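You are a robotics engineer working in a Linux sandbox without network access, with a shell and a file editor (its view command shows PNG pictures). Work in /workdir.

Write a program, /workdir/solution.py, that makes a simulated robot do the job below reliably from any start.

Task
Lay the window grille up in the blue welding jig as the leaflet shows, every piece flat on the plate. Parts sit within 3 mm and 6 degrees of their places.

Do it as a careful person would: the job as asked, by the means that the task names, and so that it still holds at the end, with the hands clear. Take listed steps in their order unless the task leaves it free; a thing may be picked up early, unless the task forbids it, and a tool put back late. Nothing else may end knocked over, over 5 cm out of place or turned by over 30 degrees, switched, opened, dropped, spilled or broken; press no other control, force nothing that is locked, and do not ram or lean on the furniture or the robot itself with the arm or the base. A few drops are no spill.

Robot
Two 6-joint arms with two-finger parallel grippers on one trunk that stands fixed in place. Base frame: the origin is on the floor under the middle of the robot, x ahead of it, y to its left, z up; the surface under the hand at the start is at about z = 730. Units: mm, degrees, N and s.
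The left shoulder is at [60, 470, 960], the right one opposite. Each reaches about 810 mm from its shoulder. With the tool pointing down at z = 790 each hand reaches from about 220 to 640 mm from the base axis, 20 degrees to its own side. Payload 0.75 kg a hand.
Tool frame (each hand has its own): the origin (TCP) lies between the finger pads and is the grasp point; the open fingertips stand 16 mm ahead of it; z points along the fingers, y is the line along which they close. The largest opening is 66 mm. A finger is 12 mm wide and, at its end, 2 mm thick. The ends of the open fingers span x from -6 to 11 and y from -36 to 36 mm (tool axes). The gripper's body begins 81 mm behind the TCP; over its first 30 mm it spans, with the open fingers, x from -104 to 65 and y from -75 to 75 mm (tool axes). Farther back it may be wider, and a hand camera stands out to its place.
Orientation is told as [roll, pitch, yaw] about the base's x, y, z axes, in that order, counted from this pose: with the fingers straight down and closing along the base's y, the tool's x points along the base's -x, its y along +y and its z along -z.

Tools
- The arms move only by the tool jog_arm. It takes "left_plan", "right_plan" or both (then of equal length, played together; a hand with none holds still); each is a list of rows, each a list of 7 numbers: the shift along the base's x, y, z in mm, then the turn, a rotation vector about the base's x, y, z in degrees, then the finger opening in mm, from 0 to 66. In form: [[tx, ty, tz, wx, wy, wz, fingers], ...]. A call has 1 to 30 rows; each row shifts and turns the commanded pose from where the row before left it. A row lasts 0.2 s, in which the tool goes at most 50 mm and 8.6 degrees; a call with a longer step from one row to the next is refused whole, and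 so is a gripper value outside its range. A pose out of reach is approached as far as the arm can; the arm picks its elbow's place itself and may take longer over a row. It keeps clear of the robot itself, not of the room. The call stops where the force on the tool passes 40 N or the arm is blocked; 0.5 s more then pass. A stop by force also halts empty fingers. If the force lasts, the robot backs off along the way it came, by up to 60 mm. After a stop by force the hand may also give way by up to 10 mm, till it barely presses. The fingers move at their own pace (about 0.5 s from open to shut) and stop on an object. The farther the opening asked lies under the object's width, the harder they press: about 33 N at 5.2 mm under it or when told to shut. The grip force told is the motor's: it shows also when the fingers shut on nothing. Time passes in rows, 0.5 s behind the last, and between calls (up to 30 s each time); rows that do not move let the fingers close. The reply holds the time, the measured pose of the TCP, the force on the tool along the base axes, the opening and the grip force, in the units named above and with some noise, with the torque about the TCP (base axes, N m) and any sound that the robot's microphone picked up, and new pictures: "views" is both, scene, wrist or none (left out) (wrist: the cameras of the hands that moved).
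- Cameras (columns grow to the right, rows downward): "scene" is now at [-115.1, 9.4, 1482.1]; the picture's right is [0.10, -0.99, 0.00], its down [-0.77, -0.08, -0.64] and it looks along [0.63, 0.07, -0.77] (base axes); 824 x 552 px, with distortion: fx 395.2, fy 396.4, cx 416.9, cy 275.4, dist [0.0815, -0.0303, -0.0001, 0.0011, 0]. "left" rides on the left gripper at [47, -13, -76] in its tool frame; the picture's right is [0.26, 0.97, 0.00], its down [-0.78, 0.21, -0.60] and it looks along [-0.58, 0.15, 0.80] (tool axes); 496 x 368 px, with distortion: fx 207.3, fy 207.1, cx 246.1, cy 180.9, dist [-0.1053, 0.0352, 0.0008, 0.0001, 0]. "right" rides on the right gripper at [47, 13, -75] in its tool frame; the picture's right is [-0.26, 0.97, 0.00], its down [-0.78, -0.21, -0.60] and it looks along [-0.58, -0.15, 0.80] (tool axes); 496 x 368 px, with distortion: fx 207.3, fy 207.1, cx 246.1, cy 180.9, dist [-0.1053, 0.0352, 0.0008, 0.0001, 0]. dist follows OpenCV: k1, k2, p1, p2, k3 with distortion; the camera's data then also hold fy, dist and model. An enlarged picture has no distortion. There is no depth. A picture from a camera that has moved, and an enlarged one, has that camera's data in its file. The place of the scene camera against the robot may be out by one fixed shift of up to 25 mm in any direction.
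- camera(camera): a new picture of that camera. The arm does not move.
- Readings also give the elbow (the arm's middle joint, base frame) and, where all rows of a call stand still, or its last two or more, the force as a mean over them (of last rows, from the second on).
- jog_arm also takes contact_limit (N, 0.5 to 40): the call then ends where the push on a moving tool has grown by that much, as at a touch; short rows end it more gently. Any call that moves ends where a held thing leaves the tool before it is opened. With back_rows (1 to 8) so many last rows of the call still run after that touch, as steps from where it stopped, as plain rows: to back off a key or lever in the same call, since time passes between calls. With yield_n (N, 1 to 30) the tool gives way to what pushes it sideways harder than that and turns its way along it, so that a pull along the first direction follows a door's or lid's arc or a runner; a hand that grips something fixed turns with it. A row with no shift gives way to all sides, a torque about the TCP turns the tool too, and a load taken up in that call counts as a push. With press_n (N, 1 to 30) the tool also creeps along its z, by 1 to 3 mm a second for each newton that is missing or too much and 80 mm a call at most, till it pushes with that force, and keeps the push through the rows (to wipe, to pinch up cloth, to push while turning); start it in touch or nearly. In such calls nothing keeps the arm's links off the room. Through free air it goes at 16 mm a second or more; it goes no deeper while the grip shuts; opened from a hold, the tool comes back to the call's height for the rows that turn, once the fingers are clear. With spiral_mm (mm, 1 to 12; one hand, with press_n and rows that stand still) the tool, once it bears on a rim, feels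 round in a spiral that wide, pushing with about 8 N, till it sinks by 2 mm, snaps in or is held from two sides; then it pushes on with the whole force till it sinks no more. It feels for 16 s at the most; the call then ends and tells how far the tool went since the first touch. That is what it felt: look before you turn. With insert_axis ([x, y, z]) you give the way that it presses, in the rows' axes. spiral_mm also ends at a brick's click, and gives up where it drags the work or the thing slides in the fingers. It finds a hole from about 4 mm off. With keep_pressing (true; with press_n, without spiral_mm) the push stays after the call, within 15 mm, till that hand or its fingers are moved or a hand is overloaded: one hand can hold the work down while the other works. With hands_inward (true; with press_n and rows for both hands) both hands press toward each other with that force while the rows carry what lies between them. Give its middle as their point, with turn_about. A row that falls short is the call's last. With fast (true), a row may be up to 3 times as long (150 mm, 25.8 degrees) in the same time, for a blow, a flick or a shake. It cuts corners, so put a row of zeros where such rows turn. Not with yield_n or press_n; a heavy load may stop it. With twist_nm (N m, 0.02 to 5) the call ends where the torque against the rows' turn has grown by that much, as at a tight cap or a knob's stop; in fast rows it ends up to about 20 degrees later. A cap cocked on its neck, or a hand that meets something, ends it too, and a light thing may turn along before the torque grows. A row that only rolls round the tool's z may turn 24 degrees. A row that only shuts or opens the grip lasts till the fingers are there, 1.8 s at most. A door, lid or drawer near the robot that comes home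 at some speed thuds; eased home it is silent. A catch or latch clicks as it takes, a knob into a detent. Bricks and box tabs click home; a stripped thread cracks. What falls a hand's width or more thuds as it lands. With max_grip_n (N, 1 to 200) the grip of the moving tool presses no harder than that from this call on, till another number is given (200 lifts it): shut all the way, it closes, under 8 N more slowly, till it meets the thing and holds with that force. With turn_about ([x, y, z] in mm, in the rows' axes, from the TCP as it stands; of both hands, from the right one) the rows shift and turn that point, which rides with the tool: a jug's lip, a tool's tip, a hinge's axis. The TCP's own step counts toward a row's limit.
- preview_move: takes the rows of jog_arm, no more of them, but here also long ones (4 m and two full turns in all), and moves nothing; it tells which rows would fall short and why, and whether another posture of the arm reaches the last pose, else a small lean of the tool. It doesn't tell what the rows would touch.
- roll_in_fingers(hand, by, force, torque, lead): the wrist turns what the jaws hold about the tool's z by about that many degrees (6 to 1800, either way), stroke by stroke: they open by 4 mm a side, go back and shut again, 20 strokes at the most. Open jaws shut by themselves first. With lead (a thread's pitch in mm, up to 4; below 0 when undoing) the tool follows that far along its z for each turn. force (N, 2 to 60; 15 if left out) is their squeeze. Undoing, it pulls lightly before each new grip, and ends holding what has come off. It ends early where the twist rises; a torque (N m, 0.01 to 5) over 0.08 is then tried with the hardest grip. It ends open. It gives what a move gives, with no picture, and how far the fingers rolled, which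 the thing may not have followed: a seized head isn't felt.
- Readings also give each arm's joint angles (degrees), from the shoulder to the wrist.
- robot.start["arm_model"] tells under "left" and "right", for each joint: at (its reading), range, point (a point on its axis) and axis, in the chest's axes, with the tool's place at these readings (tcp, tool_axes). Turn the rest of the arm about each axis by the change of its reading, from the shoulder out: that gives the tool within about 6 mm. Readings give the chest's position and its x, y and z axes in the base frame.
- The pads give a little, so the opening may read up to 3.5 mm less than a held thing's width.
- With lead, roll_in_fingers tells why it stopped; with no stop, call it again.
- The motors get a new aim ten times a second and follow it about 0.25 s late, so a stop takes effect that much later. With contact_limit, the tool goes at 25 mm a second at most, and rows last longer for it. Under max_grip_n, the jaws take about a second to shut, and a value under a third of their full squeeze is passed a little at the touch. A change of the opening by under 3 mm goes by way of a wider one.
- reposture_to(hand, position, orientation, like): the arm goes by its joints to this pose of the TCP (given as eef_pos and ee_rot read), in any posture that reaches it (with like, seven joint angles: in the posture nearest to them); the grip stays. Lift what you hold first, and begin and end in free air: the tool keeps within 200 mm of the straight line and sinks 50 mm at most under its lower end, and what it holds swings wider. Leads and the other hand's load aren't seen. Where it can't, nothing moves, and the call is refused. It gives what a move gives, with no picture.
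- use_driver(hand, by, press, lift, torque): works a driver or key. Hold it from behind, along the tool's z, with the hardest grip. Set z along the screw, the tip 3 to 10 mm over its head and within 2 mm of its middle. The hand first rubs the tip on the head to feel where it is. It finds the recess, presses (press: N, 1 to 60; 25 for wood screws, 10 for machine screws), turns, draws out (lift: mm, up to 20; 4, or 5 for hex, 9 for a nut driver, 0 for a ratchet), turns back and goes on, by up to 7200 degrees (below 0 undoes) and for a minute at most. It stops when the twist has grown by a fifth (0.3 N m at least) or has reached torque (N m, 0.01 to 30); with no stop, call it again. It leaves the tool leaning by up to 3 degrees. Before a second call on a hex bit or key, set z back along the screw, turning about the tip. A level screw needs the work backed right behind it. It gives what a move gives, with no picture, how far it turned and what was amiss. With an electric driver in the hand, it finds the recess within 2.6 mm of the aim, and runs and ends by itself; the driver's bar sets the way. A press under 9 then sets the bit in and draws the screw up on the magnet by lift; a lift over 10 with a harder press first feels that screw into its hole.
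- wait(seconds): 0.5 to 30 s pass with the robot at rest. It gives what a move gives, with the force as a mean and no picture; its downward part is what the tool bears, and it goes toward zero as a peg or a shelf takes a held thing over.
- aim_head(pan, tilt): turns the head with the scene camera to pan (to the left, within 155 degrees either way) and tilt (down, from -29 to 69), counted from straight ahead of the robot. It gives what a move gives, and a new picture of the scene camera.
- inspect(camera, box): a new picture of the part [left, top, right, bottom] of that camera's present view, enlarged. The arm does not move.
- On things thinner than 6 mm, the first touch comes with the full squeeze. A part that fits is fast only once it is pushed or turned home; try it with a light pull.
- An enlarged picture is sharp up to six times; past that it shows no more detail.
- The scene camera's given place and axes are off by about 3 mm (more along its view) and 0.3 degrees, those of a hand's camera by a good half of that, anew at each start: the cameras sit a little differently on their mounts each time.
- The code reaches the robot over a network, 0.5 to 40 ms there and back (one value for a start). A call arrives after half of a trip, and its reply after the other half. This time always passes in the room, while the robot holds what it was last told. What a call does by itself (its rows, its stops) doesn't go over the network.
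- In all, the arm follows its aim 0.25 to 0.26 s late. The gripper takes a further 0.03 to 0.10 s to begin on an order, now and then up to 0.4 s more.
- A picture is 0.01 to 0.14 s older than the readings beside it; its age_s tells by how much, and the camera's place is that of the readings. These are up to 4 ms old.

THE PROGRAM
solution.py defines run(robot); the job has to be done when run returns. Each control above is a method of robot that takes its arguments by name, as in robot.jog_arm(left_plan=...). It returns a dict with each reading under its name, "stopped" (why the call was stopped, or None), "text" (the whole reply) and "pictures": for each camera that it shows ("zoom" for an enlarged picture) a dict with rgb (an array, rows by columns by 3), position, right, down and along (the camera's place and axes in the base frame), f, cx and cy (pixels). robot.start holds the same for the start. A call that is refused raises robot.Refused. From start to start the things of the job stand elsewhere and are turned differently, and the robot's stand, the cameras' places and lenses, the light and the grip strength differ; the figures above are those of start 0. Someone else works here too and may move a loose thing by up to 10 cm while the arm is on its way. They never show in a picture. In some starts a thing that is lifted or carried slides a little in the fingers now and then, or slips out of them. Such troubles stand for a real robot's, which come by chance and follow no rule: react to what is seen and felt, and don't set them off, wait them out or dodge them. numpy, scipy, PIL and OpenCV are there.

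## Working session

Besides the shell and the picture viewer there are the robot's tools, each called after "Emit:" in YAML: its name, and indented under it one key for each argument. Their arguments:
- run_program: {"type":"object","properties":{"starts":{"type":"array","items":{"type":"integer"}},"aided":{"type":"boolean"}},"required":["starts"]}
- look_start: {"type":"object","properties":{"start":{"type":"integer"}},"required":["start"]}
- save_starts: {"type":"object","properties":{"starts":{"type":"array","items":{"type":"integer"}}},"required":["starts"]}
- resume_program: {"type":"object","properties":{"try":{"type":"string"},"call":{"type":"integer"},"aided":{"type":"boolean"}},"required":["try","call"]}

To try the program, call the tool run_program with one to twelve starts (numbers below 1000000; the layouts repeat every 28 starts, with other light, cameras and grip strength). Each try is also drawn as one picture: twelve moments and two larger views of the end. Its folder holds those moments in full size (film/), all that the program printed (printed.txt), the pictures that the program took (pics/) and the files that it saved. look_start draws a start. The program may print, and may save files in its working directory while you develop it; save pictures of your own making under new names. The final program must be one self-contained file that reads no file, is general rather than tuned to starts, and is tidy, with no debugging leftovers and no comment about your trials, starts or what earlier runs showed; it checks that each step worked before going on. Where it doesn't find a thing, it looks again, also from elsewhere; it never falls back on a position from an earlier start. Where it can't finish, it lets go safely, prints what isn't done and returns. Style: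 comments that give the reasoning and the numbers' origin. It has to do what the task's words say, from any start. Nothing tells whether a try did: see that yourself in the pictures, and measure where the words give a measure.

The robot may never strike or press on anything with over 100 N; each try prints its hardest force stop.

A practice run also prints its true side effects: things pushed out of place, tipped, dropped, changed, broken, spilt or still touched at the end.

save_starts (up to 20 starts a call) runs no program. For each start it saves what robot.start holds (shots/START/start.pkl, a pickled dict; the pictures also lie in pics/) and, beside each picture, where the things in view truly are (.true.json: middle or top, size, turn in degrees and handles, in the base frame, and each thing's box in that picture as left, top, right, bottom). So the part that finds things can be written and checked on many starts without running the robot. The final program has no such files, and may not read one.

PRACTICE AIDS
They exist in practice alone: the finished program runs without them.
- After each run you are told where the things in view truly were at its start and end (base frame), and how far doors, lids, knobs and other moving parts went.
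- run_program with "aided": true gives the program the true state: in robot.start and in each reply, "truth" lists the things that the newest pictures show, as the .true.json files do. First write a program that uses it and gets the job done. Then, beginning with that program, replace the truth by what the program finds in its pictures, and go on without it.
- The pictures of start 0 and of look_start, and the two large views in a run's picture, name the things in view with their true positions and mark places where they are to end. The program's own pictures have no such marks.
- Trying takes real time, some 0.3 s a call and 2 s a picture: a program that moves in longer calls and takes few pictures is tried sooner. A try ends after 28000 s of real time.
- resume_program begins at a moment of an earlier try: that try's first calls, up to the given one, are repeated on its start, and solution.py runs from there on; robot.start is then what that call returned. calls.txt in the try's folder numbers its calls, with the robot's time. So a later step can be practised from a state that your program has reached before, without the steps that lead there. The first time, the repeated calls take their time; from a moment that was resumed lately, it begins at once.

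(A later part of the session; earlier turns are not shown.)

```bash
cd /workdir && cat src/40* src/45*
```

```text
# ----------------------------------------------------------------------------------------------
# Seeing. Light and colour differ from day to day and the steel mirrors what is round it, so things
# are known by their edges: a model's edges are laid over the picture and moved till they match.
# ----------------------------------------------------------------------------------------------

RANDOM = np.random.default_rng(0)
BINS = 8                     # edge directions that the coarse search tells apart
FAINT = 0.020                # step in log brightness per pixel that counts as half an edge


class View:
    """An undistorted picture, its camera's pose, and what stands in the way in it."""

    def __init__(self, picture, pose, cover=()):
        self.rgb, self.f = picture["rgb"], picture["f"]
        self.centre = np.array([picture["cx"], picture["cy"]])
        self.size = np.array(self.rgb.shape[1::-1])
        self.pose, self.cover = pose, list(cover)
        # Steps in brightness and in two colour differences; the logarithm makes them
        # independent of how strong and how tinted the light is.
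        log = cv2.GaussianBlur(np.log(self.rgb.astype(np.float32) + 14), (0, 0), 0.7)
        mixed = cv2.transform(log, np.array([[0.33, 0.34, 0.33], [0.9, -0.9, 0], [0.4, 0.4, -0.8]]))
        gx, gy = (cv2.Scharr(mixed, -1, *order, scale=1 / 32) for order in ((1, 0), (0, 1)))
        self.tensor = np.dstack([(gx * gx).sum(-1), (gx * gy).sum(-1), (gy * gy).sum(-1)])
        self.thin, self.maps = None, {}

    def pixels(self, points):
        local = carry(inv(self.pose), points)
        return local[..., :2] / np.maximum(local[..., 2:], 1) * self.f + self.centre

    def at_height(self, pixels, z):
        """Where the rays of these pixels meet the height z."""
        rays = np.c_[(pixels - self.centre) / self.f, np.ones(len(pixels))] @ self.pose[:3, :3].T
        return self.pose[:3, 3] + rays * ((z - self.pose[2, 3]) / np.minimum(rays[:, 2], -0.05))[:, None]

    def mute(self, body, pose):
        """Weakens the edges of a known thing till they speak neither for nor against another."""
        mask = np.zeros(self.tensor.shape[:2], np.uint8)
        for pixel in self.pixels(carry(pose, self.marks(body, pose, 1.0)[0])):
            cv2.circle(mask, tuple(np.rint(pixel).astype(int)), 4, 1, -1)
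        excess = (self.tensor[..., 0] + self.tensor[..., 2]) / (0.9 * FAINT) ** 2
        self.tensor /= np.maximum(excess * mask, 1)[..., None]
        self.thin, self.maps = None, {}

    def mute_bare(self):
        """Weakens grain and scratches: from afar, parts and their shadows are darker than the bench."""
        log = np.log(cv2.medianBlur(self.rgb, 3).astype(np.float32) + 14)
        smooth = cv2.morphologyEx(cv2.GaussianBlur(log, (0, 0), 1.5), cv2.MORPH_OPEN, np.ones((5, 5)))
        dark = (cv2.morphologyEx(smooth, cv2.MORPH_CLOSE, np.ones((75, 75))) - log).max(-1)
        dark = cv2.dilate(cv2.erode(dark, np.ones((2, 2))), np.ones((11, 11)))
        self.tensor *= np.clip(dark / 0.14 - 0.8, 0.25, 1)[..., None] ** 2
        self.thin, self.maps = None, {}

    def ridges(self):
        """Edges thinned to one pixel: their strength from 0 to 1, and the angle of their normals."""
        if self.thin is None:
            xx, xy, yy = cv2.split(cv2.GaussianBlur(self.tensor, (0, 0), 0.6))
            step = np.sqrt(np.hypot(xx - yy, 2 * xy))
            xx, xy, yy = cv2.split(cv2.GaussianBlur(self.tensor, (0, 0), 1.3))
            angle = np.arctan2(2 * xy, xx - yy) / 2
            grid = np.indices(step.shape, np.float32)
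            beside = [cv2.remap(step, grid[1] + k * np.cos(angle), grid[0] + k * np.sin(angle), cv2.INTER_LINEAR)
                      for k in (-1, 1)]
            self.thin = (step >= np.maximum(*beside)) * step ** 2 / (step ** 2 + FAINT ** 2), angle
        return self.thin

    def nearness(self, blur):
        """For each direction, a map of how near a strong edge is; it fades by e over blur pixels."""
        if blur not in self.maps:
            strength, angle = self.ridges()
            layers, cross = [], cv2.getStructuringElement(cv2.MORPH_CROSS, (3, 3))
            for k in range(BINS):
                layer = (255 * strength * np.clip(3.6 * np.cos(2 * angle - 2 * np.pi * k / BINS) - 2.2, 0, 1))
                layer = layer.astype(np.uint8)
                for i in range(int(2.5 * blur)):
                    wider = cv2.dilate(layer, cross if i % 2 else None)
                    layer = np.maximum(layer, cv2.convertScaleAbs(wider, alpha=np.exp(-1 / blur)))
                layer[[0, -1]] = layer[:, [0, -1]] = 0            # marks beyond the picture end up here
                layers.append(layer)
            self.maps[blur] = np.array(layers)
        return self.maps[blur]

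    def marks(self, body, pose, spacing):
        """Points on those edges of the body that this view shows, with the edges' directions."""
        eye = carry(inv(pose), self.pose[:3, 3])
        starts, runs, weights = [], [], []
        for shape, place in body:
            a, b, first, second = np.moveaxis(shape.edges @ place[:3, :3].T, 1, 0)
            sight = unit(eye - place[:3, 3] - a)
            first, second = (first * sight).sum(1) > 0, (second * sight).sum(1) > 0
            weight = np.where(first & second, shape.sharp, first | second)
            starts.append(a[weight > 0] + place[:3, 3])
            runs.append((b - a)[weight > 0])
            weights.append(weight[weight > 0])
        starts, runs, weights = map(np.concatenate, (starts, runs, weights))
        # Marks are spread evenly along the edges as the eye sees them, so an edge seen end on has few.
        lengths = weights * norm(np.cross(runs, unit(eye - starts - runs / 2)), axis=1)
        ends = np.cumsum(lengths)
        along = np.arange(spacing / 2, ends[-1], spacing)
        edge = np.searchsorted(ends, along)
        points = starts[edge] + runs[edge] * ((ends[edge] - along) / lengths[edge])[:, None]
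        pixels = self.pixels(carry(pose, points))
        seen = np.flatnonzero(((pixels > 4) & (pixels < self.size - 5)).all(1))
        for things, margin in ((placed(self.cover, inv(pose)), 0.7), (body, -0.12)):
            for shape, place in things:
                back = inv(place)
                seen = seen[~shape.hides(carry(back, points[seen]), carry(back, eye), margin)]
        return points[seen], unit(runs[edge[seen]])

    def match(self, points, tangents, poses, blur):
        """For each of a stack of poses, how near its marks come to like edges, from 0 to 1."""
        local = (inv(self.pose) @ poses).astype(np.float32)
        turned = local[:, :3, :3].swapaxes(1, 2)
        x, y, z = np.moveaxis(points.astype(np.float32) @ turned + local[:, None, :3, 3], -1, 0)
        dx, dy, dz = np.moveaxis(tangents.astype(np.float32) @ turned, -1, 0)
        direction = np.rint(np.arctan2(dx * z - x * dz, y * dz - dy * z) * (BINS / np.pi)).astype(int) % BINS
        scale = self.f / np.maximum(z, 1)
        column = np.clip(x * scale + self.centre[0] + 0.5, 0, self.size[0] - 1).astype(int)
        row = np.clip(y * scale + self.centre[1] + 0.5, 0, self.size[1] - 1).astype(int)
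        return self.nearness(blur)[direction, row, column] @ (shares(tangents) / 255)

    def offsets(self, points, tangents, pose, reach):
        """How far, in mm across each mark, the likeliest edge lies, and how strong it is.

        Also gives how the marks move across themselves with the pose, and a pixel's size there.
        """
        world, tangents = carry(pose, points), tangents @ pose[:3, :3].T
        sight = world - self.pose[:3, 3]
        across = unit(np.cross(sight, tangents))
        pixels = self.pixels(world)
        run = unit(self.pixels(world + 0.1 * tangents) - pixels)
        normal = np.c_[-run[:, 1], run[:, 0]]
        pixel = 0.1 / ((self.pixels(world + 0.1 * across) - pixels) * normal).sum(1)
        width = np.maximum(reach / abs(pixel), 1.0)[:, None]
        steps = np.arange(-np.ceil(4 * width.max()) - 1, np.ceil(4 * width.max()) + 2) / 2
        profile = 0
        for side in (-1.5, 0, 1.5):
            grid = (pixels + side * run)[:, None] + normal[:, None] * steps[:, None]
            profile = profile + cv2.remap(self.tensor, grid.astype(np.float32), None, cv2.INTER_LINEAR) / 3
        xx, xy, yy = np.moveaxis(profile, -1, 0)
        nx, ny = normal[:, :1], normal[:, 1:]
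        step = np.sqrt(np.maximum((xx - yy) * (nx * nx - ny * ny) + 4 * xy * nx * ny, 0))
        step = ndimage.gaussian_filter1d(step, 1.0, axis=1)
        before, here, after = step[:, :-2], step[:, 1:-1], step[:, 2:]
        strength = (here >= before) * (here > after) * here ** 2 / (here ** 2 + FAINT ** 2)
        best = np.argmax(strength * np.exp(-0.5 * (steps[1:-1] / width) ** 2), axis=1)
        before, here, after, strength = (v[np.arange(len(best)), best] for v in (before, here, after, strength))
        found = steps[1:-1][best] + np.clip((after - before) / (2 * here - before - after + 1e-9), -1, 1) / 4
        lever = np.radians(np.cross(world - pose[:3, 3], across))
        return found * pixel, strength, np.c_[across, lever], abs(pixel)


def shares(tangents):
    """Weights that give rare directions more say: a tube's short ends tell it from a mere line."""
    weights = ((tangents @ tangents.T) ** 16).sum(1) ** -0.5
    return weights / weights.sum()


def spread(shifts, turns, frame=None):
    """How uncertain a pose is, in mm and degrees along the axes of frame (else the world's)."""
    axes = np.eye(3) if frame is None else frame[:3, :3]
    return np.kron(np.eye(2), axes) * np.r_[np.broadcast_to(shifts, 3), np.broadcast_to(turns, 3)]


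def scattered(pose, changes):
    """nudged() for many rows of six numbers at once."""
    poses = np.tile(pose, (len(changes), 1, 1))
    poses[:, :3, :3] = Rotation.from_rotvec(changes[:, 3:], degrees=True).as_matrix() @ pose[:3, :3]
    poses[:, :3, 3] += changes[:, :3]
    return poses


class Fit:
    """A body's pose as the views show it, starting from a guess that is uncertain by doubt.

    support is the share of its visible edges that lie on edges of the pictures (of each picture:
    supports), seen their length in mm, and covariance what is left of the doubt.
    """

    def __init__(self, body, guess, doubt, views, search=True):
        self.body, self.guess, self.doubt, self.views = body, guess, doubt, views
        self.spacing = np.clip(max(shape.radius for shape, _ in body) / 18, 1.5, 2.5)
        self.settle(self.search() if search else np.zeros(6))

    def search(self):
        """Tries thousands of poses at random, in ever closer swarms round the best so far."""
        marks = [view.marks(self.body, self.guess, self.spacing) for view in self.views]
        picks = [RANDOM.permutation(len(points))[:140] for points, _ in marks]
        total = sum(map(len, picks))
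        best = np.zeros((1, 6))
        if total < 8:
            return best[0]
        stray = norm(np.r_[self.doubt[:3].ravel(), np.radians(self.doubt[3:].ravel()) * 40]) / 2
        for scale, count in ((1.0, 2500), (0.45, 1200), (0.22, 700), (0.1, 500)):
            tries = best[RANDOM.integers(len(best), size=count)] + scale * RANDOM.normal(size=(count, 6))
            tries = np.r_[best, tries]
            poses = scattered(self.guess, tries @ self.doubt.T)
            score = -0.004 * (tries ** 2).sum(1)
            for view, (points, tangents), pick in zip(self.views, marks, picks):
                if len(pick):
                    pixel = norm(carry(self.guess, points).mean(0) - view.pose[:3, 3]) / view.f
                    blur = min((2, 5, 12), key=lambda b: abs(np.log(b * pixel / (0.55 * scale * stray))))
                    score += view.match(points[pick], tangents[pick], poses, blur) * len(pick) / total
            best = tries[np.argsort(-score)[:count // 60]]
        return best[0]

    def settle(self, state):
        """Weighted least squares on the nearest edges, with an ever shorter reach."""
        for i, reach in enumerate((1.2, 0.8, 0.55, 0.4, 0.3)):
            pose = nudged(self.guess, self.doubt @ state)
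            if i % 2 == 0:
                marks = [view.marks(self.body, pose, self.spacing) for view in self.views]
            normal, pull, hits = np.eye(6), -state, []
            for view, (points, tangents) in zip(self.views, marks):
                if len(points) == 0:
                    hits.append(np.zeros(0))
                    continue
                offset, strength, slope, pixel = view.offsets(points, tangents, pose, reach)
                error = np.hypot(0.2, 0.4 * pixel)
                hit = strength / (1 + (offset / np.maximum(1.3 * reach, 2 * error)) ** 4)
                # Errors go together over some 15 mm of an edge, so so much counts as one reading.
                slope = slope @ self.doubt
                weighted = slope.T * hit * self.spacing / 15 / error ** 2
                normal, pull = normal + weighted @ slope, pull + weighted @ offset
                hits.append(hit)
            state = state + np.linalg.solve(normal, pull)
        self.pose = nudged(self.guess, self.doubt @ state)
        self.covariance = self.doubt @ inv(normal) @ self.doubt.T
        self.supports = [hit @ shares(tangents) if len(hit) else 0 for hit, (_, tangents) in zip(hits, marks)]
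        counts = np.array([len(hit) for hit in hits])
        self.seen, self.support = counts.sum() * self.spacing, counts @ self.supports / max(counts.sum(), 1)
        self.surprise = norm(state)

    def error(self, direction):
        """The standard deviation of the position along a direction."""
        return np.sqrt(direction @ self.covariance[:3, :3] @ direction)


def given_pose(picture):
    """The camera's pose as the picture tells it."""
    pose = shift(*picture["position"])
    pose[:3, :3] = Rotation.from_matrix(np.array([picture[k] for k in ("right", "down", "along")]).T).as_matrix()
    return pose


def stitched(pictures):
    """Enlargements from one camera pose, joined into one wide picture."""
    f = np.mean([p["f"] for p in pictures])
    spans = np.array([(np.array([[0, 0], p["rgb"].shape[1::-1]]) - [p["cx"], p["cy"]]) * f / p["f"] for p in pictures])
    low = spans[:, 0].min(0)
    size = tuple((spans[:, 1].max(0) - low).astype(int))
    total, weights = 0, 0
    for p, span in zip(pictures, spans):
        warp = np.c_[np.eye(2) * f / p["f"], span[0] - low]
        rows, columns = (np.minimum(np.arange(n) + 1, n - np.arange(n)) for n in p["rgb"].shape[:2])
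        weight = cv2.warpAffine(np.minimum.outer(rows, columns).astype(np.float32), warp, size)[..., None] + 1e-4
        total = total + weight * cv2.warpAffine(p["rgb"], warp, size, flags=cv2.INTER_CUBIC,
                                                borderMode=cv2.BORDER_REPLICATE)
        weights = weights + weight
    return dict(pictures[0], rgb=(total / weights).astype(np.uint8), f=f, cx=-low[0], cy=-low[1])


# ----------------------------------------------------------------------------------------------
# Finding the jig, the board and the parts with no guess to start from.
# ----------------------------------------------------------------------------------------------

TABLE_Z = 730.0
LYING = spread((3, 3, 0.3), (0.2, 0.2, 2))            # doubt of a part that lies flat on a known level
LEANING = spread((3, 3, 1), 3)


def within_reach(points):
    """The arms reach 810 mm; what lies beyond, like the leaflet's drawings, is no part of the job."""
    return np.min([norm(points[:, :2] - shoulder[:2], axis=1) for shoulder in SHOULDERS.values()], 0) < 810


def levelled(pose, z):
    return shift(pose[0, 3], pose[1, 3], z) @ turn(z=heading(pose))


def flat_poses(x, y, z, yaw):
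    poses = np.tile(np.eye(4), (len(x), 1, 1))
    poses[:, :3, :3] = about(2, yaw)
    poses[:, 0, 3], poses[:, 1, 3], poses[:, 2, 3] = x, y, z
    return poses


def rough_jig(view, z):
    """The jig from its blue plate. Its apparent size tells its height if z is only roughly known."""
    log = cv2.GaussianBlur(np.log(view.rgb.astype(np.float32) + 14), (0, 0), 2)
    blue = log[..., 2] - log[..., 0]
    # Halfway between the bluest hundredth of the picture and its greyer parts, whatever the cast.
    mask = blue > np.percentile(blue, [75, 99]).mean()
    count, labels, stats, _ = cv2.connectedComponentsWithStats(mask.astype(np.uint8))
    if count < 2:
        return None
    pixels = np.argwhere(labels == 1 + np.argmax(stats[1:, cv2.CC_STAT_AREA]))[:, ::-1]
    outline = cv2.convexHull(pixels.astype(np.float32))[:, 0]
    for _ in range(3):
        (x, y), (a, b), angle = cv2.minAreaRect(view.at_height(outline, z)[:, :2].astype(np.float32))
        # The plate's near face shows below its top and adds some 9 mm.
        z = view.pose[2, 3] - (view.pose[2, 3] - z) * (290 + 250 + 9) / (a + b)
    return shift(x + 4, y, z) @ turn(z=angle + 90 * (b > a))


def guesses(view, body, rest, lying, count, region=None):
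    """Likely poses of a body, best first, with their scores.

    Each guess puts a random point of the body's top outline on a random edge pixel, turned to
    run along that edge. lying is how the body is turned over, and rest(poses) lays a stack of
    level poses down on whatever is under them.
    """
    strength, angle = view.ridges()
    rows, columns = np.nonzero(strength > 0.55)
    pixels, angle = np.c_[columns, rows].astype(float), angle[rows, columns]
    if region is not None:
        inside = region(pixels)
        pixels, angle = pixels[inside], angle[inside]
    if len(pixels) == 0:
        return np.zeros((0, 4, 4)), np.zeros(0)
    pick = RANDOM.integers(len(pixels), size=count)
    pixels, run = pixels[pick], np.c_[-np.sin(angle[pick]), np.cos(angle[pick])]
    edges = body[0][0].edges[:, :2] @ lying[:3, :3].T
    edges = edges[edges[..., 2].min(1) > edges[..., 2].max() - 0.1]
    lengths = norm(edges[:, 1] - edges[:, 0], axis=1)
    edges = edges[RANDOM.choice(len(edges), count, p=lengths / lengths.sum())]
    along = edges[:, 1] - edges[:, 0]
    anchor = edges[:, 0] + along * RANDOM.random((count, 1))
    yaw = 180 * RANDOM.integers(2, size=count) - np.degrees(np.arctan2(along[:, 1], along[:, 0]))
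    height, middle = rest(shift(*view.at_height(pixels[:1], TABLE_Z)[0])[None])[0, 2, 3], None
    for _ in range(3):
        spot = view.at_height(pixels, height)
        if middle is None:
            way = view.at_height(pixels + run, height) - spot
            yaw = yaw + np.degrees(np.arctan2(way[:, 1], way[:, 0]))
            middle = spot - (about(2, yaw) @ anchor[..., None])[..., 0]
        else:
            middle = middle + spot - reached
        poses = rest(flat_poses(middle[:, 0], middle[:, 1], 0, yaw))
        reached = carry(poses, anchor[:, None])[:, 0]
        height = reached[:, 2]
    poses = poses @ lying
    # What shows of the body depends on the side it is seen from, so guesses are scored in groups.
    eye = carry(inv(poses), view.pose[None, :3, 3])[:, 0]
    group = np.rint(unit(eye) * 2.5) @ [1, 7, 49]
    scores = np.zeros(count)
    spacing = max(shape.radius for shape, _ in body) / 8 + 2.5
    for key in np.unique(group):
        members = np.flatnonzero(group == key)
        typical = members[np.argmin(norm(view.pixels(poses[members, :3, 3]) - view.size / 2, axis=1))]
        points, tangents = view.marks(body, poses[typical], spacing)
        if len(points) > 8:
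            scores[members] = view.match(points, tangents, poses[members], 5)
    order = np.argsort(-scores)
    return poses[order], scores[order]


def distinct(poses, count, apart):
    """The first poses of a stack that lie apart by so much along and across themselves."""
    chosen = []
    while len(poses) and len(chosen) < count:
        chosen.append(poses[0])
        offset = poses[:, :3, 3] - poses[0, :3, 3]
        along = offset @ poses[0, :3, 0]
        poses = poses[(abs(along) > apart[0]) | (norm(offset, axis=1) ** 2 - along ** 2 > apart[1] ** 2)]
    return chosen


def resting(ground, points):
    """Lays level poses of a part down on the ground, flat or leaning on whatever is under them."""
    half = points.max(0)
    rim = points[ConvexHull(points[:, :2]).vertices, :2]
    rim = np.r_[rim, rim[:1]]
    along = np.r_[0, np.cumsum(norm(np.diff(rim, axis=0), axis=1))]
    foot = np.column_stack([np.interp(np.linspace(0, along[-1], 44)[1:], along, v) for v in rim.T]) / half[:2]

    def rest(poses):
        heights = ground.under(carry(poses, np.c_[foot * (half[:2] - 1), np.zeros(len(foot))]), 1)
        lows, rises = heights.max(1), np.zeros((len(poses), 2))
        # The underside is tipped, in ever smaller steps, about its highest support, and the tilt that
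        # has the middle lowest is kept. Where flat and tipped are within 1 mm, either may be the case.
        uneven = np.flatnonzero(np.ptp(heights, axis=1) > 2)
        heights, rise = heights[uneven], np.zeros((len(uneven), 2))
        least = lows[uneven] + half[2] + RANDOM.uniform(-1, 1, len(uneven))
        needed = heights
        for step in 7 * 0.85 ** np.arange(16):
            rise = rise + step * foot[needed.argmax(1)]
            rise *= np.minimum(0.55 / norm(rise / half[:2] + 1e-9, axis=1, keepdims=True), 1)      # 33 degrees
            needed = heights - rise @ foot.T
            middle = needed.max(1) + half[2] * np.sqrt(1 - ((rise / half[:2]) ** 2).sum(1))
            better = middle < least
            least[better], lows[uneven[better]], rises[uneven[better]] = middle[better], needed.max(1)[better], rise[better]
        angles = np.arcsin(rises / half[:2])
        tilted = poses.copy()
        tilted[:, :3, :3] = poses[:, :3, :3] @ Rotation.from_rotvec(np.c_[angles[:, 1], -angles[:, 0], 0 * lows]).as_matrix()
        tilted[:, 2, 3] = lows
        return tilted @ shift(z=half[2])
    return rest


def overlap(first, first_pose, second, second_pose):
    """Whether two parts would be in each other's room, by more than the errors of seeing."""
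    hulls = [cv2.convexHull(carry(pose, kind.shape.points)[:, :2].astype(np.float32))
             for kind, pose in ((first, first_pose), (second, second_pose))]
    return (abs(first_pose[2, 3] - second_pose[2, 3]) < 15
            and cv2.intersectConvexConvex(*hulls)[0] > 0.22 * min(map(cv2.contourArea, hulls)))


def worth(fit):
    """Edge found counts for a sighting and edge missed against it, so a part beats a piece of itself."""
    return (fit.support - 0.45) * fit.seen


def sightings(view, kind, ground, region):
    """Fits of one kind of part wherever it might lie."""
    fits = []
    for lying in [np.eye(4)] + [turn(x=90), turn(x=-90)] * kind.is_mitred:
        rest = resting(ground, carry(lying, kind.shape.points))
        poses, scores = guesses(view, kind.body, rest, lying, 25000 if kind.is_round else 60000, region)
        # A ring seen edge on would match any pair of lines.
        edge_on = (abs((unit(view.pose[:3, 3] - poses[:, :3, 3]) * poses[:, :3, 2]).sum(1)) < 0.25) & (not kind.is_tube)
        poses = poses[(scores > 0.4) & within_reach(poses[:, :3, 3]) & ~edge_on]
        level = abs(poses[:, 2, :3]).max(1) > 0.9999
        # Near an edge a level and a leaning guess can look alike, so both get their chance.
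        for some, count, doubt in ((poses[level], 10, LYING), (poses[~level], 7, LEANING)):
            for pose in distinct(some, count, (max(kind.shape.radius * 0.7, 14), 14)):
                fits.append(Fit(kind.body, pose, doubt, [view]))
    return fits


def chosen(options, wanted, taken):
    """The best sightings that overlap neither each other nor what is taken, as many of a kind as wanted."""
    found = []
    for kind, fit in sorted(options, key=lambda option: -worth(option[1])):
        if (fit.support > 0.5 and fit.seen > 250 and sum(other is kind for other, _ in found) < wanted[kind]
                and not any(overlap(kind, fit.pose, *other) for other in taken + found)):
            found.append((kind, fit.pose))
    return found


def find_bench(view, table_z):
    """The jig and the board. Also sets the view's camera level, which its given pose is not quite."""
    guess = rough_jig(view, table_z + 2 * SLAB)
    if guess is None:
        return None
    fits = [Fit(JIG, guess @ turn(z=angle), spread((5, 5, 8), (0.4, 0.4, 1.5)), [view]) for angle in (0, 90)]
    fit = max(fits, key=lambda fit: fit.support)
    if fit.support < 0.5:
        return None
    jig = fit.pose
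    poses, _ = guesses(view, BOARD, lambda poses: shift(z=jig[2, 3] - SLAB) @ poses, np.eye(4), 30000)
    poses = poses[(abs(carry(inv(poses), jig[None, :3, 3])[:, 0, :2]) < BOARD_HALF).all(1)]
    fits = [Fit(BOARD, pose, spread((4, 4, 2), (0.3, 0.3, 0.7)), [view]) for pose in distinct(poses, 5, (12, 8))]
    if not fits or max(map(worth, fits)) < 100:
        return None
    board = max(fits, key=worth).pose
    for _ in range(2):
        # Jig and board as one body span most of the picture and fix the camera's tilt and height well.
        jig, board = levelled(jig, jig[2, 3]), levelled(board, jig[2, 3] - SLAB)
        both = Fit(JIG + placed(BOARD, inv(jig) @ board), jig, spread(4, 0.4), [view], search=False).pose
        view.pose = levelled(both, both[2, 3]) @ inv(both) @ view.pose
        board = levelled(levelled(both, 0) @ inv(jig) @ board, both[2, 3] - SLAB)
        flat = spread((2, 2, 0.01), (0.01, 0.01, 0.3))
        jig = Fit(JIG, levelled(both, both[2, 3]), flat, [view], search=False).pose
        board = Fit(BOARD, board, flat, [view], search=False).pose
    return jig, board


class Head:
    """The scene camera. It stays in one pose, and that pose defines the world."""

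    def __init__(self, robot, pan, tilt_down):
        self.robot = robot
        lens = robot.aim_head(pan=pan, tilt=tilt_down)["pictures"]["scene"]
        self.told = self.pose = given_pose(lens)
        self.size = np.array(lens["rgb"].shape[1::-1])
        self.f, self.centre, self.bulge = lens["f"], np.array([lens["cx"], lens["cy"]]), lens.get("dist", (0, 0))[:2]

    def span(self, points):
        """The corners of the box that holds these points in the camera's own, distorted picture."""
        local = carry(inv(self.told), points)
        flat = local[:, :2] / local[:, 2:]
        square_radius = np.minimum((flat ** 2).sum(1, keepdims=True), 2.5)
        pixels = flat * (1 + square_radius * (self.bulge[0] + square_radius * self.bulge[1])) * self.f + self.centre
        return pixels.min(0), pixels.max(0)

    def enlarged(self, middle, size):
        corner = np.clip(middle - size / 2, 0, self.size - size)
        return self.robot.inspect(camera="scene", box=[int(v) for v in (*corner, *corner + size)])["pictures"]["zoom"]

    def look(self, points, cover):
        """A view round these points; it is sharp up to six times."""
        low, high = self.span(points)
        share = np.clip(((high - low + 16) / self.size).max(), 1 / 6, 1)
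        return View(self.enlarged((low + high) / 2, self.size * share), self.pose, cover)

    def survey(self):
        """All of the bench that the arms can reach, in six overlapping enlargements."""
        low, high = self.span(corners((220, 890), (-650, 620), [740]))
        size = self.size * min(max((high - low) / self.size / (2.8, 1.9)), 1)
        middles = itertools.product(*(np.linspace(low[k] + size[k] / 2, high[k] - size[k] / 2, 3 - k) for k in (0, 1)))
        return View(stitched([self.enlarged(np.array(middle), size) for middle in middles]), self.pose)
```

```bash
cd /workdir && cat src/50* src/55*
```

```text
# ----------------------------------------------------------------------------------------------
# An arm. Its readings are some degrees off, so it learns its errors from pictures of the jig, and
# its joints stick, so its commands are given ahead of where it is to go.
# ----------------------------------------------------------------------------------------------

class Trouble(Exception):
    """A step did not go as planned, and the bench has to be looked at again."""


# A joint comes to rest SAG + BAND short of its command when it was rising, and SAG - BAND when it
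# was falling. Both were measured by moving each joint to and fro; the shoulder's grow with the
# reach and are given for half a metre.
SAG = np.array([0, -1.33, -0.52, -0.1, 0, 0.05])
BAND = np.array([0.28, 0.8, 0.42, 0.15, 0.15, 0.2])
# How large the errors may be: six joint zeros and the shoulder's flex for each metre of reach, in
# degrees, and the scene camera's shift against the robot in mm.
ERRORS = np.array([1.5, 1.5, 1.5, 2.5, 2.5, 2.5, 2.0, 10, 10, 12])
HAND_BOX = [70, 0, 426, 264]             # the part of a hand's picture that lies round the fingertips
OPEN = 66.0


def reach_of(q):
    """How far out from the shoulder the wrist stands, in metres."""
    return (UPPER_ARM * np.sin(np.radians(q[..., 1])) + FOREARM * np.sin(np.radians(q[..., 1] + q[..., 2]))) / 1000


def friction(q):
    """SAG and BAND in a posture."""
    return np.array([SAG, BAND]) * [1, 2 * reach_of(q), 1, 1, 1, 1]


def about_point(doubt, point, pose):
    """A doubt whose turns are about this point, as the doubt of the pose."""
    lever = np.eye(6)
    lever[:3, 3:] = np.radians(np.cross(np.eye(3), pose[:3, 3] - point)).T
    return lever @ doubt


class Arm:
    def __init__(self, robot, side):
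        self.robot, self.side = robot, side
        self.errors, self.covariance = np.zeros(len(ERRORS)), np.diag(ERRORS ** 2)
        self.calibrated = False
        self.read(robot.start)
        self.told_mount = self.mount = inv(self.reading) @ given_pose(robot.start["pictures"][side])
        self.command, self.opening, self.slack, self.extra = None, OPEN, np.zeros(6), 0
        self.astray = True                   # whether the command is only roughly known, as after a stop
        self.part = self.grasp = None        # what the hand holds, and the tool's pose in that part's frame

    def read(self, reply):
        self.reading = shift(*reply[self.side + "_eef_pos"])
        angles = Rotation.from_euler("xyz", reply[self.side + "_ee_rot"], degrees=True)
        self.reading[:3, :3] = angles.as_matrix() @ DOWN[:3, :3]
        self.width, self.angles = reply[self.side + "_gripper_width"], list(reply[self.side + "_joint angles"])

    # ---- Where the arm is

    @property
    def q(self):
        return joints(self.side, self.reading)

    @property
    def pose(self):
        return self.truly(self.q)

    @staticmethod
    def bent(q, errors):
        """How far the joints truly lie from the angles q that they read."""
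        return errors[:6] + np.multiply.outer(reach_of(q) - 0.5, errors[6] * np.eye(6)[1])

    def truly(self, q, errors=None):
        """The tool's pose, in the scene camera's world, when the joints read q."""
        errors = self.errors if errors is None else errors
        return shift(*errors[7:]) @ forward(self.side, q + self.bent(q, errors))

    def solve(self, poses):
        """The reverse of truly()."""
        q = joints(self.side, shift(*-self.errors[7:]) @ poses)
        return np.where(q[..., 2:3] > 0, q - self.bent(q - self.errors[:6], self.errors), q)

    def body(self):
        """Forearm and hand, for what they hide."""
        q = self.q
        upper = turn(z=q[0]) @ turn(y=q[1])
        elbow = shift(*(SHOULDERS[self.side] + self.errors[7:])) @ upper @ shift(z=UPPER_ARM) @ turn(y=q[2] - 90)
        return [(LINK, elbow)] + placed(finger_body(self.width) + [(PALM, np.eye(4))], self.pose)

    # ---- What its camera shows

    def picture(self):
        picture = self.robot.inspect(camera=self.side, box=HAND_BOX)["pictures"]["zoom"]
        self.reading = given_pose(picture) @ inv(self.told_mount)          # the arm creeps while it waits
        return picture

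    def view(self, picture, q):
        tool = self.truly(q)
        view = View(picture, tool @ self.mount, placed(finger_body(self.width), tool))
        view.q = q
        return view

    def look(self):
        picture = self.picture()
        return self.view(picture, self.q)

    def fit_mount(self, pictures):
        """The camera's place on the hand, which is told up to 3 mm wrong, from the open fingers.

        The fingers are what stays dark in all of several pictures.
        """
        grey = cv2.GaussianBlur(np.max([p["rgb"].mean(2) for p in pictures], 0), (0, 0), 0.7).astype(np.uint8)
        level = cv2.threshold(grey, 0, 255, cv2.THRESH_OTSU)[0]
        outline = np.dstack([100 + 100 * np.clip(2 * grey.astype(float) / level - 1.5, 0, 1)] * 3)
        view = View(dict(pictures[0], rgb=outline), self.told_mount)
        fit = Fit(finger_body(OPEN, BLADES), np.eye(4), spread(2, 0.03), [view])
        if fit.support > 0.45:
            self.mount = inv(fit.pose) @ self.told_mount

    def slopes(self, q, pose):
        """How each error moves the pose at which the camera shows a thing."""
        told = self.truly(q)
        return np.array([gap(pose, told @ inv(self.truly(q, self.errors + 0.01 * step)) @ pose)
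                         for step in np.eye(len(ERRORS))]).T / 0.01

    def doubt(self, q, pose):
        """How far from its pose the camera may show a thing; 0.8 mm and 0.12 degrees cannot be learnt."""
        slopes, play = self.slopes(q, pose), about_point(spread(0.8, 0.12), self.truly(q)[:3, 3], pose)
        return np.linalg.cholesky(slopes @ self.covariance @ slopes.T + play @ play.T)

    def learn(self, view, body, pose):
        """Corrects the errors by a view of a body whose pose is known, as a Kalman filter does.

        Gives the body's pose as this arm now sees it, or None if the view does not show it.
        """
        doubt = self.doubt(view.q, pose)
        fit = Fit(body, pose, doubt, [view])
        for _ in range(12 if norm(doubt[:3]) > 8 else 1):
            if fit.support > 0.62:
                break
            other = Fit(body, nudged(pose, 0.8 * doubt @ RANDOM.normal(size=6)), 0.6 * doubt, [view])
            other = Fit(body, other.pose, 0.5 * doubt, [view], search=False)
            fit = max(fit, other, key=worth)
        if fit.support < 0.5 or fit.seen < 100:
            return None
        before = doubt @ doubt.T
        gain = self.covariance @ self.slopes(view.q, pose).T @ inv(before)
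        local = inv(view.pose) @ fit.pose
        self.errors = self.errors + gain @ gap(pose, fit.pose)
        self.covariance = self.covariance - gain @ (before - fit.covariance) @ gain.T
        moved = self.truly(view.q) @ self.mount @ inv(view.pose)
        view.pose, view.cover = moved @ view.pose, placed(view.cover, moved)
        return view.pose @ local

    # ---- How it moves

    def rows(self, path, afresh=False):
        """Rows that take the joints through a path of angles.

        A joint that turns back is first led across its band. Of the lag that friction does not explain,
        about half lasts from one short move to the next; after a touch or over a long way none: afresh.
        """
        last, rows = self.q, []
        lag = joints(self.side, self.command) - last
        sag, band = friction(last)
        if afresh:
            self.slack = np.clip(lag - sag, -band, band)
        self.extra = 0 if afresh else 0.4 * self.extra + 0.6 * (lag - sag - self.slack)
        for q in path:
            sag, band = friction(q)
            self.slack, last = np.clip(self.slack + 12 * (q - last), -band, band), q
            step = gap(self.command, forward(self.side, q + sag + self.slack + self.extra))
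            count = int(max(norm(step[:3]) / 48, norm(step[3:]) / 8.2)) + 1
            step = np.r_[(step[:3] / count).round(1), (step[3:] / count).round(2)]     # as the robot rounds them
            for _ in range(count):
                rows.append([*step.tolist(), self.opening])
                self.command = nudged(self.command, step)
        return rows

    def line(self, *goals, pace=6):
        """Joint angles along straight ways through poses, at pace mm or a third as many degrees a row."""
        poses = []
        for start, goal in zip((self.pose,) + goals, goals):
            way = gap(start, goal)
            count = int(max(norm(way[:3]), 3 * norm(way[3:])) / pace) + 1
            poses += [*scattered(start, np.outer(np.arange(1, count + 1) / count, way))] + [goal] * (len(goals) > 1)
        path = self.solve(np.array(poses))
        if leeway(path[-1]) < -8:
            raise Trouble("a pose is out of reach")
        return path

    def slide(self, *goals, pace=6):
        """A short, fine move. A shoulder that turns back loses its way by some millimetres, so where
        it would have to rise by a trifle it stays, and the other joints make up for it."""
        path = self.line(*goals, pace=pace)
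        rise = np.maximum.accumulate(np.r_[self.q[1], path[:, 1]])[1:] - path[:, 1]
        if self.slack[1] > 0 and 0 < rise.max() < 0.8:
            tip = self.truly(path[-1] + np.r_[np.zeros((1, 6)), 0.01 * np.eye(6)]) @ shift(*TIP)
            effects = np.array([gap(tip[0], pose) * [1, 1, 0.5, 1, 1, 2] for pose in tip[1:]]).T
            amends = np.linalg.lstsq(np.delete(effects, 1, 1), -effects[:, 1], rcond=None)[0]
            path += np.outer(rise, np.insert(amends, 1, 1))
        play({self: self.rows(path)})

    def miss(self, goal):
        """What the fingertips still lack to a pose."""
        return gap(self.pose @ shift(*TIP), goal @ shift(*TIP))

    def pressing(self):
        """How many mm deeper the command lies than friction explains; each is worth about a newton."""
        sag, band = friction(self.q)
        lag = joints(self.side, self.command) - self.q - sag
        return -self.miss(self.truly(self.q + lag - np.clip(lag, -band, band)))[2]

    def home_in(self, goal, lowest):
        """Comes over a pose exactly, in steps that each sink a little, down to lowest mm over it."""
        for _ in range(5):
            miss = self.miss(goal)
            if norm(miss[:2]) < 0.7 and norm(miss[3:]) < 0.8:
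                break
            self.slide(shift(z=max(-miss[2] - 3, lowest)) @ goal)

    def sink(self, goal):
        """Comes down on a pose. A long move ends some millimetres astray, so a short one follows it."""
        if self.miss(goal)[2] < -8:
            self.slide(shift(z=5) @ goal)
        self.slide(goal, pace=3)

    def lowest(self, poses):
        """The height of the lowest point of hand and load at each pose."""
        points = np.concatenate([carry(place, shape.points) for shape, place in finger_body(OPEN)] + [PALM.points])
        if self.part is not None:
            points = np.r_[points, carry(inv(self.grasp), self.part.kind.shape.points)]
        return carry(poses, points)[..., 2].min(-1)

    def over(self, pose, z):
        """The pose raised till nothing of hand and load lies below z."""
        return shift(z=max(z - self.lowest(pose), 0)) @ pose

    def rise(self, z):
        """Straight up. The shoulder's band is crossed first, or the elbow would dip the hand."""
        goal = self.over(self.pose, z)
        if goal[2, 3] > self.pose[2, 3] + 6:
            play({self: self.rows(np.r_[[self.q - 0.15 * np.eye(6)[1]], self.line(goal, pace=12)], afresh=True)})

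    def travel(self, goal, z):
        """Goes joint by joint to a pose, with hand and load above z till it comes down on it."""
        self.rise(z)
        top = self.over(shift(z=12) @ goal, z)
        start, end = self.q, self.solve(top)
        if leeway(end) < -8:
            raise Trouble("a pose is out of reach")
        # At 20 degrees a second, with a soft start and end, a load does not swing in the fingers.
        share = np.linspace(0, 1, int(abs(end - start).max() / 4) + 4)[1:]
        share = share - np.sin(2 * np.pi * share) / (4 * np.pi)
        poses = self.truly(start + np.outer(share, end - start))
        poses[:, 2, 3] += np.maximum(z - self.lowest(poses), 0)
        down = scattered(top, np.outer([0, 0.4, 0.7, 1, 1], gap(top, goal)))
        play({self: self.rows(self.solve(np.r_[poses, down]), afresh=True)})

    def fingers(self, opening):
        """Opens or shuts the hand in three steps, so that it does not flick a part away."""
        steps = np.linspace(np.clip(self.width, 0, OPEN), opening, 4)[1:].round(1)
        self.opening = float(steps[-1])
        play({self: [[0] * 6 + [float(step)] for step in steps]})

    def take_command(self, pose):
        """Goes to a pose as the robot reads it. That is the one way to know the command for sure."""
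        angles = Rotation.from_matrix(pose[:3, :3] @ DOWN[:3, :3].T).as_euler("xyz", degrees=True).round(1)
        self.command, self.astray = shift(*pose[:3, 3].round(1)), False
        self.command[:3, :3] = Rotation.from_euler("xyz", angles, degrees=True).as_matrix() @ DOWN[:3, :3]
        self.read(self.robot.reposture_to(hand=self.side, position=self.command[:3, 3].tolist(),
                                          orientation=angles.tolist(), like=self.angles))


def play(plans):
    """Runs the rows of one arm, or of both together."""
    length = max(map(len, plans.values()))
    plans = {arm: rows + [[0] * 6 + [arm.opening]] * (length - len(rows)) for arm, rows in plans.items()}
    for i in range(0, length, 30):
        reply = next(iter(plans)).robot.jog_arm(
            views="none", **{arm.side + "_plan": rows[i:i + 30] for arm, rows in plans.items()})
        for arm in plans:
            arm.read(reply)
        if reply["stopped"]:
            for arm in plans:
                arm.command, arm.astray = forward(arm.side, arm.q + friction(arm.q)[0]), True
            raise Trouble("the arm was stopped: " + str(reply["stopped"]))


# ----------------------------------------------------------------------------------------------
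# Planning: where each part belongs, how it can be held, and what hand and arm can get at.
# ----------------------------------------------------------------------------------------------

class Part:
    def __init__(self, kind, pose):
        self.kind, self.pose = kind, kind.upright(pose)
        self.failures = 0
        self.sure = True                     # whether it has lain untouched since it was last found

    @property
    def on_side(self):
        """Whether it has to be turned over before it fits."""
        return tilt(self.pose) > 45


def dipped(place, way, angle):
    """The pose tilted so that the side toward this direction is the lower one."""
    return nudged(place, np.r_[0, 0, 0, angle * np.cross([0, 0, 1], way)])


class Slot:
    """A part's place in the jig's frame, and the ways into it, each a row of poses.

    The arm is good to 1.5 mm and the slots leave 0.5 mm, so the jig itself has to guide the part.
    """

    def __init__(self, kind, x, y, yaw, sides):
        self.kind, self.place = kind, shift(x, y, 10) @ turn(z=yaw)
        self.ways = np.array([self.way(unit(np.array([*side, 0.0]))) for side in sides])
        # A part that stands no farther off the plate is past the pins' tops or the tubes' round edges.
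        self.depth = 5.5 if kind.is_tube else 17
        # The direction in which the jig leaves it more play than the task does.
        self.free = self.place[:3, 0] if kind.is_mitred else np.array([0, kind is SQUARE, 0])

    def way(self, side):
        if self.kind is LONG:
            # Down over the chamfers of the blocks, which lead it in.
            steps = [(1.5, 16, 0), (1.5, 9, 0), (1.5, 1, 0)]
        elif self.kind is SHORT:
            # Outside its place the gap between the mitres is wider. It dips into the gap there, just
            # over the blocks, and as it comes in the mitres centre it.
            steps = [(5, 24, 0), (5, 15, 0), (1.8, 13.5, 0), (1.5, 1, 0)]
        elif self.kind is BAR:
            # One end goes in first and is pushed up to the frame, so that the other end passes too.
            steps = [(-3, 19.5, 4.5), (3, 18.5, 4.5), (2.5, 14.5, 0), (0.5, 13.5, 0), (0.5, 1, 0)]
        else:
            # Likewise a ring: its low side is pushed into the corner, and it is levelled there,
            # 8 mm deep, where the fingers are still clear of the tubes. It drops the rest.
            steps = [(-3.5, 19.5, 12), (3.5, 18, 12), (2.5, 12.5, 0), (0, 12, 0)]
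        return [shift(*(along * side + [0, 0, up])) @ dipped(self.place, side, angle) for along, up, angle in steps]

    def misfit(self, jig, pose):
        """How far a part is from its place, in mm, in degrees, and in mm that it stands off the plate."""
        local = inv(jig @ self.place) @ self.kind.upright(pose)
        turned = 0 if self.kind.is_round else min(abs(heading(local @ spin)) for spin in self.kind.spins)
        return norm(local[:2, 3]), turned, carry(local, self.kind.shape.points)[:, 2].max() - 10

    def holds(self, jig, part):
        """The task allows 3 mm and 6 degrees; the rest is kept back for the errors of seeing."""
        return part.kind is self.kind and np.all(np.less(self.misfit(jig, part.pose), (2.5, 5, 1.8)))


# The leaflet's picture from above, with the places measured between the jig's pins and blocks.
SLOTS = ([Slot(LONG, 0, j * 89.5, 90 - j * 90, [(0, j)]) for j in (-1, 1)]
         + [Slot(SHORT, i * 109.8, 0, -i * 90, [(i, 0)]) for i in (-1, 1)]
         + [Slot(BAR, i * 36.56, 0, 90, [(0, -1), (0, 1)]) for i in (-1, 1)]
         + [Slot(SQUARE, i * 73.15, 0, 45, [(-1, 0), (1, 0)]) for i in (-1, 1)]
         + [Slot(HOOP, i * 73.15, j * 53, 0, [(-1, j), (1, j)]) for i, j in SIGNS]
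         + [Slot(OVAL, 0, j * 39.7, 90, [(-1, j), (1, j)]) for j in (-1, 1)])


class Grasps:
    """The ways to hold a kind of part, as poses of the tool in the part's frame.

    Far parts need a slanting hand. A lean about the closing line leaves the part as it lies; a roll
    across it, a pinch on a ring's wall or a hold off the middle is only good for fetching it nearer.
    Only plain grasps can lay a part in the jig.
    """

    def __init__(self, kind):
        if kind.is_tube:
            sites = [(shift(x) @ turn(z=yaw), 20, x == 0, abs(x) / 8) for x in range(-60, 61, 20) for yaw in (0, 180)]
        else:
            a, b = kind.shape.points[:, :2].max(0) - 1
            angles = np.radians(np.arange(0, 180, 22.5) if kind is OVAL else [90])
            sites = [(np.eye(4), kind.width, True, 0)] + [
                (shift(a * np.cos(t), b * np.sin(t))
                 @ turn(z=yaw + np.degrees(np.arctan2(a * np.sin(t), b * np.cos(t)))), 2, False, 4)
                for t in angles for yaw in (-90, 90)]
        table = []
        for (site, width, plain, cost), lean, roll in itertools.product(sites, range(-25, 61, 5), range(-50, 51, 5)):
            if abs(roll) > {2: 50, 20: 35}.get(width, 0):
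                continue
            sine, cosine = np.sin(np.radians(roll)), np.cos(np.radians(roll))
            corner = 5 * abs(np.sin(np.radians(lean)))             # how much lower a tip's corner is than its middle
            if roll:
                # The lower finger stands 3 mm from the part and just off the floor; the upper one
                # has to pass the part's far edge by 5 mm and to reach some way down behind it.
                low = 2 + corner
                opening = (width + 3) * cosine + (20 - low) * abs(sine) + 5
                tip = np.array([0, np.sign(roll) * (opening / 2 * cosine - width / 2 - 3),
                                low - 10 + opening / 2 * abs(sine)])
                behind = (20 - low) * cosine - (width + 3) * abs(sine) + corner
                holds = [(tip, opening, 3 + (roll / 12) ** 2 + 12 / behind)] * bool(behind > 3)
            else:
                depths = ((13, 0), (8, 1)) if kind.is_tube else ((12, 0), (7.5, 0.3))
                holds = [(np.array([0, 0, 10 - depth]), min(width + room, OPEN), extra + more)
                         for depth, extra in depths for room, more in ((15, 0), (8, 3))]
            for tip, opening, extra in holds:
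                # As the fingers shut, the part rolls till it lies flat between them.
                hand, height = turn(y=-lean) @ DOWN @ shift(*-TIP), tip[2] * cosine - tip[1] * sine
                # With the hand's camera low the view is poor, and the hand is near the bench.
                table.append((site @ shift(*tip) @ turn(x=roll) @ hand, site @ shift(z=height) @ hand, 10 - height,
                              opening, width, plain and not roll and lean < 50, cost + extra + ((lean + 5) / 28) ** 2))
        self.poses, self.shut, self.depths, self.openings, self.widths, self.plain, self.costs = map(np.array, zip(*table))


GRASPS = {kind: Grasps(kind) for kind in KINDS}


def strain(q):
    """What a posture costs: one near a limit leaves no room to correct, and beyond it is none."""
    room = leeway(q)
    return np.where(room > 0, (np.maximum(38 - q[..., 2], 0) / 13) ** 2 + 1 / (0.3 + 0.5 * abs(room)), np.inf)


def blade_points():
    """Points all over the last 31 mm of one finger, close enough not to miss a ring's wall."""
    tip, root = np.array(FINGER_SECTIONS[:2], float)
    return np.array([[x, y, z] for share in (0, 0.1, 0.2, 0.3, 0.45, 0.6, 0.8, 1)
                     for z, x0, x1, y0, y1 in [tip + share * (root - tip)]
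                     for x in np.linspace(x0, x1, 4) for y in (y0, y1)])


class Ground:
    """The height of the bench and of all that lies on it, for each square millimetre."""

    CORNER = np.array([100, -750])
    BLADE = blade_points()
    BULK = np.concatenate([a + np.outer(np.linspace(0, 1, 7), b - a) for a, b, _, _ in PALM.edges
                           if min(a[2], b[2]) > -90])

    def __init__(self, jig, board, parts):
        self.table = board[2, 3] - SLAB
        self.heights = np.full((850, 1500), self.table, np.float32)
        self.heights[:70] += 130                                   # the robot's own platform
        solids = [carry(pose, shape.points) for shape, pose in placed(BOARD, board) + placed(JIG, jig)]
        for part in parts:
            pieces = part.kind.shape.solids
            if part.kind.is_tube:                                  # in slices, as it may slope
                cuts = np.linspace(-1, 1, 13) * pieces[0][:, 0].max()
                pieces = [np.clip(pieces[0], (a, -10, -10), (b, 10, 10)) for a, b in zip(cuts, cuts[1:])]
            solids += [carry(part.pose, piece) for piece in pieces]
        for solid in sorted(solids, key=lambda solid: solid[:, 2].max()):
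            self.paint(solid, solid[:, 2].max())
        self.widened = {}

    def paint(self, points, z):
        outline = cv2.convexHull(np.rint(8 * (points[:, 1::-1] - self.CORNER[::-1])).astype(np.int32))
        cv2.fillConvexPoly(self.heights, outline, float(z), shift=3)

    def under(self, points, margin):
        """The greatest height within a margin of each point."""
        if margin not in self.widened:
            disc = cv2.getStructuringElement(cv2.MORPH_ELLIPSE, (2 * margin + 1,) * 2)
            self.widened[margin] = cv2.dilate(self.heights, disc)
        cells = np.clip(np.rint(points[..., :2] - self.CORNER), 0, np.array(self.heights.shape) - 1).astype(int)
        return self.widened[margin][cells[..., 0], cells[..., 1]]

    def admits(self, tools, openings, margin=2):
        """Whether a hand that comes straight down to each of these poses stays clear of everything."""
        blades = self.BLADE + np.multiply.outer(np.broadcast_to(openings, len(tools)), [[0, 0.5, 0]])
        blades = carry(tools, np.concatenate([blades, blades * [1, -1, 1]], 1))
        bulk = carry(tools, self.BULK)
        return ((blades[..., 2] > self.under(blades, margin) + 1).all(1)
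                & (bulk[..., 2] > self.under(bulk, 12) + 5).all(1))


def cheapest(costs, check):
    """The index of the lowest cost that passes a dearer check, or None."""
    order = np.argsort(costs, axis=None)[:np.isfinite(costs).sum()]
    for i in range(0, len(order), 200):
        index = np.unravel_index(order[i:i + 200], costs.shape)
        passed = np.flatnonzero(check(*index))
        if len(passed):
            return tuple(k[passed[0]] for k in index)
    return None


def laying_costs(arm, slot, jig, grasps, ground, eye):
    """What it costs to lay a part in a slot, for each of its spins, the slot's ways and these grasps."""
    tools = (jig @ slot.ways)[None, :, :, None] @ (slot.kind.spins[:, None] @ grasps)[:, None, None]
    costs = strain(arm.solve(tools)).max(2)
    # Levelling swings the wrist away from the low side. Toward the shoulder, that would turn it back.
    outward = unit(tools[:, :, 0, :, :2, 3] - SHOULDERS[arm.side][:2])
    sides = unit((jig @ slot.ways)[:, 1, :2, 3] - (jig @ slot.ways)[:, 0, :2, 3] + 1e-6)
    costs += 1.5 * np.maximum((outward * sides[:, None]).sum(-1), 0) * (not slot.kind.is_mitred)
    if slot.kind.is_tube:
        # Only the scene camera, at eye, can tell where a tube's ends are.
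        ends = carry(inv(grasps), corners(np.array([-1, 1]) * (slot.kind.shape.radius - 8), [0], [10]))
        eyes = np.repeat(carry(inv(tools[:, :, 0]), eye[None]), 2, -2)
        hidden = PALM.hides(np.broadcast_to(ends, eyes.shape).reshape(-1, 3), eyes.reshape(-1, 3), 0)
        costs += 2.5 * hidden.reshape(*costs.shape, 2).all(-1)
    index = np.nonzero(np.isfinite(costs))
    for step, room in ((1, 0), (-1, 8)):
        clear = ground.admits(tools[:, :, step][index], slot.kind.width + room, 1)
        costs[tuple(k[~clear] for k in index)] = np.inf
    return costs


def holding_frame(part):
    """The part's frame, or for a tube on its side the one that a quarter turn sets upright."""
    frames = part.pose @ np.array([turn(x=angle) for angle in (0, 90, -90)[:3 if part.kind.is_tube else 1]])
    return frames[np.argmax(frames[:, 2, 2])]


def best_pick(arm, part, ground, onward):
    """The cheapest grasp of a part, given what each will cost later: cost, its number, the tool's pose."""
    grasps = GRASPS[part.kind]
    tools = holding_frame(part) @ part.kind.spins[:, None] @ grasps.poses
    costs = strain(arm.solve(tools)) + grasps.costs + onward
    # What has failed is not tried again in just the same way.
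    costs = costs + min(part.failures, 3) * 2 * RANDOM.random(costs.shape)
    index = cheapest(costs, lambda spin, grasp: ground.admits(tools[spin, grasp], grasps.openings[grasp]))
    return (np.inf, None, None) if index is None else (costs[index], index[1], tools[index])


def tipped_over(kind, grasp):
    """For a tube that was taken up on its side: the ways to hold it over the spot where it is to lie.

    The hand cannot lie flat, so it sets the tube on its edge, 38 degrees short of the quarter turn.
    That is 7 degrees past the balance and keeps the palm some 15 mm off the bench.
    """
    side = np.sign(grasp[1, 3])
    return shift(0, -10 * side, -8.5) @ turn(x=38 * side) @ shift(0, 10 * side, 10) @ kind.flips @ grasp


def free_spots(kind, ground, board, jig, count):
    """Random level poses where a part would lie steady and touch nothing, and what each costs."""
    # The table is known to reach at least 110 mm in front of the board and as far as its ends.
    places = np.r_[RANDOM.uniform((262, board[1, 3] - 430), (640, board[1, 3] + 430), (9000, 2)),
                   carry(jig, RANDOM.uniform(-70, 70, (5000, 3)))[:, :2]]
    poses = flat_poses(*places.T, 0, heading(jig) + 15 * RANDOM.integers(24, size=len(places)))
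    a, b = kind.shape.points[:, :2].max(0)
    grid = corners(np.linspace(-a, a, int(a / 4) + 2), np.linspace(-b, b, int(b / 4) + 2), [0])
    points = carry(poses, grid[norm(grid[:, :2] / (a, b), axis=1) < (1.05 if kind in (HOOP, OVAL) else 2)])
    level = ground.under(poses[:, :3, 3], 0)
    feet = carry(poses, corners((-0.7 * a, 0.7 * a), (-b - 4, b + 4), [0]))
    good = ((ground.under(points, 6).max(1) < level + 1) & (ground.under(feet, 0).min(1) > level - 1)
            & (level < jig[2, 3] + 1) & (points[..., 0].min(1) > 250) & (abs(points[..., 1] - board[1, 3]).max(1) < 480))
    poses[:, 2, 3] = level + 10
    costs = 1.5 * (ground.under(points, 20).max(1) > level + 1) + 1.0 * (level > jig[2, 3] - 1)
    chosen = np.flatnonzero(good)
    chosen = chosen[RANDOM.permutation(len(chosen))[:count]]
    return poses[chosen], costs[chosen]
```

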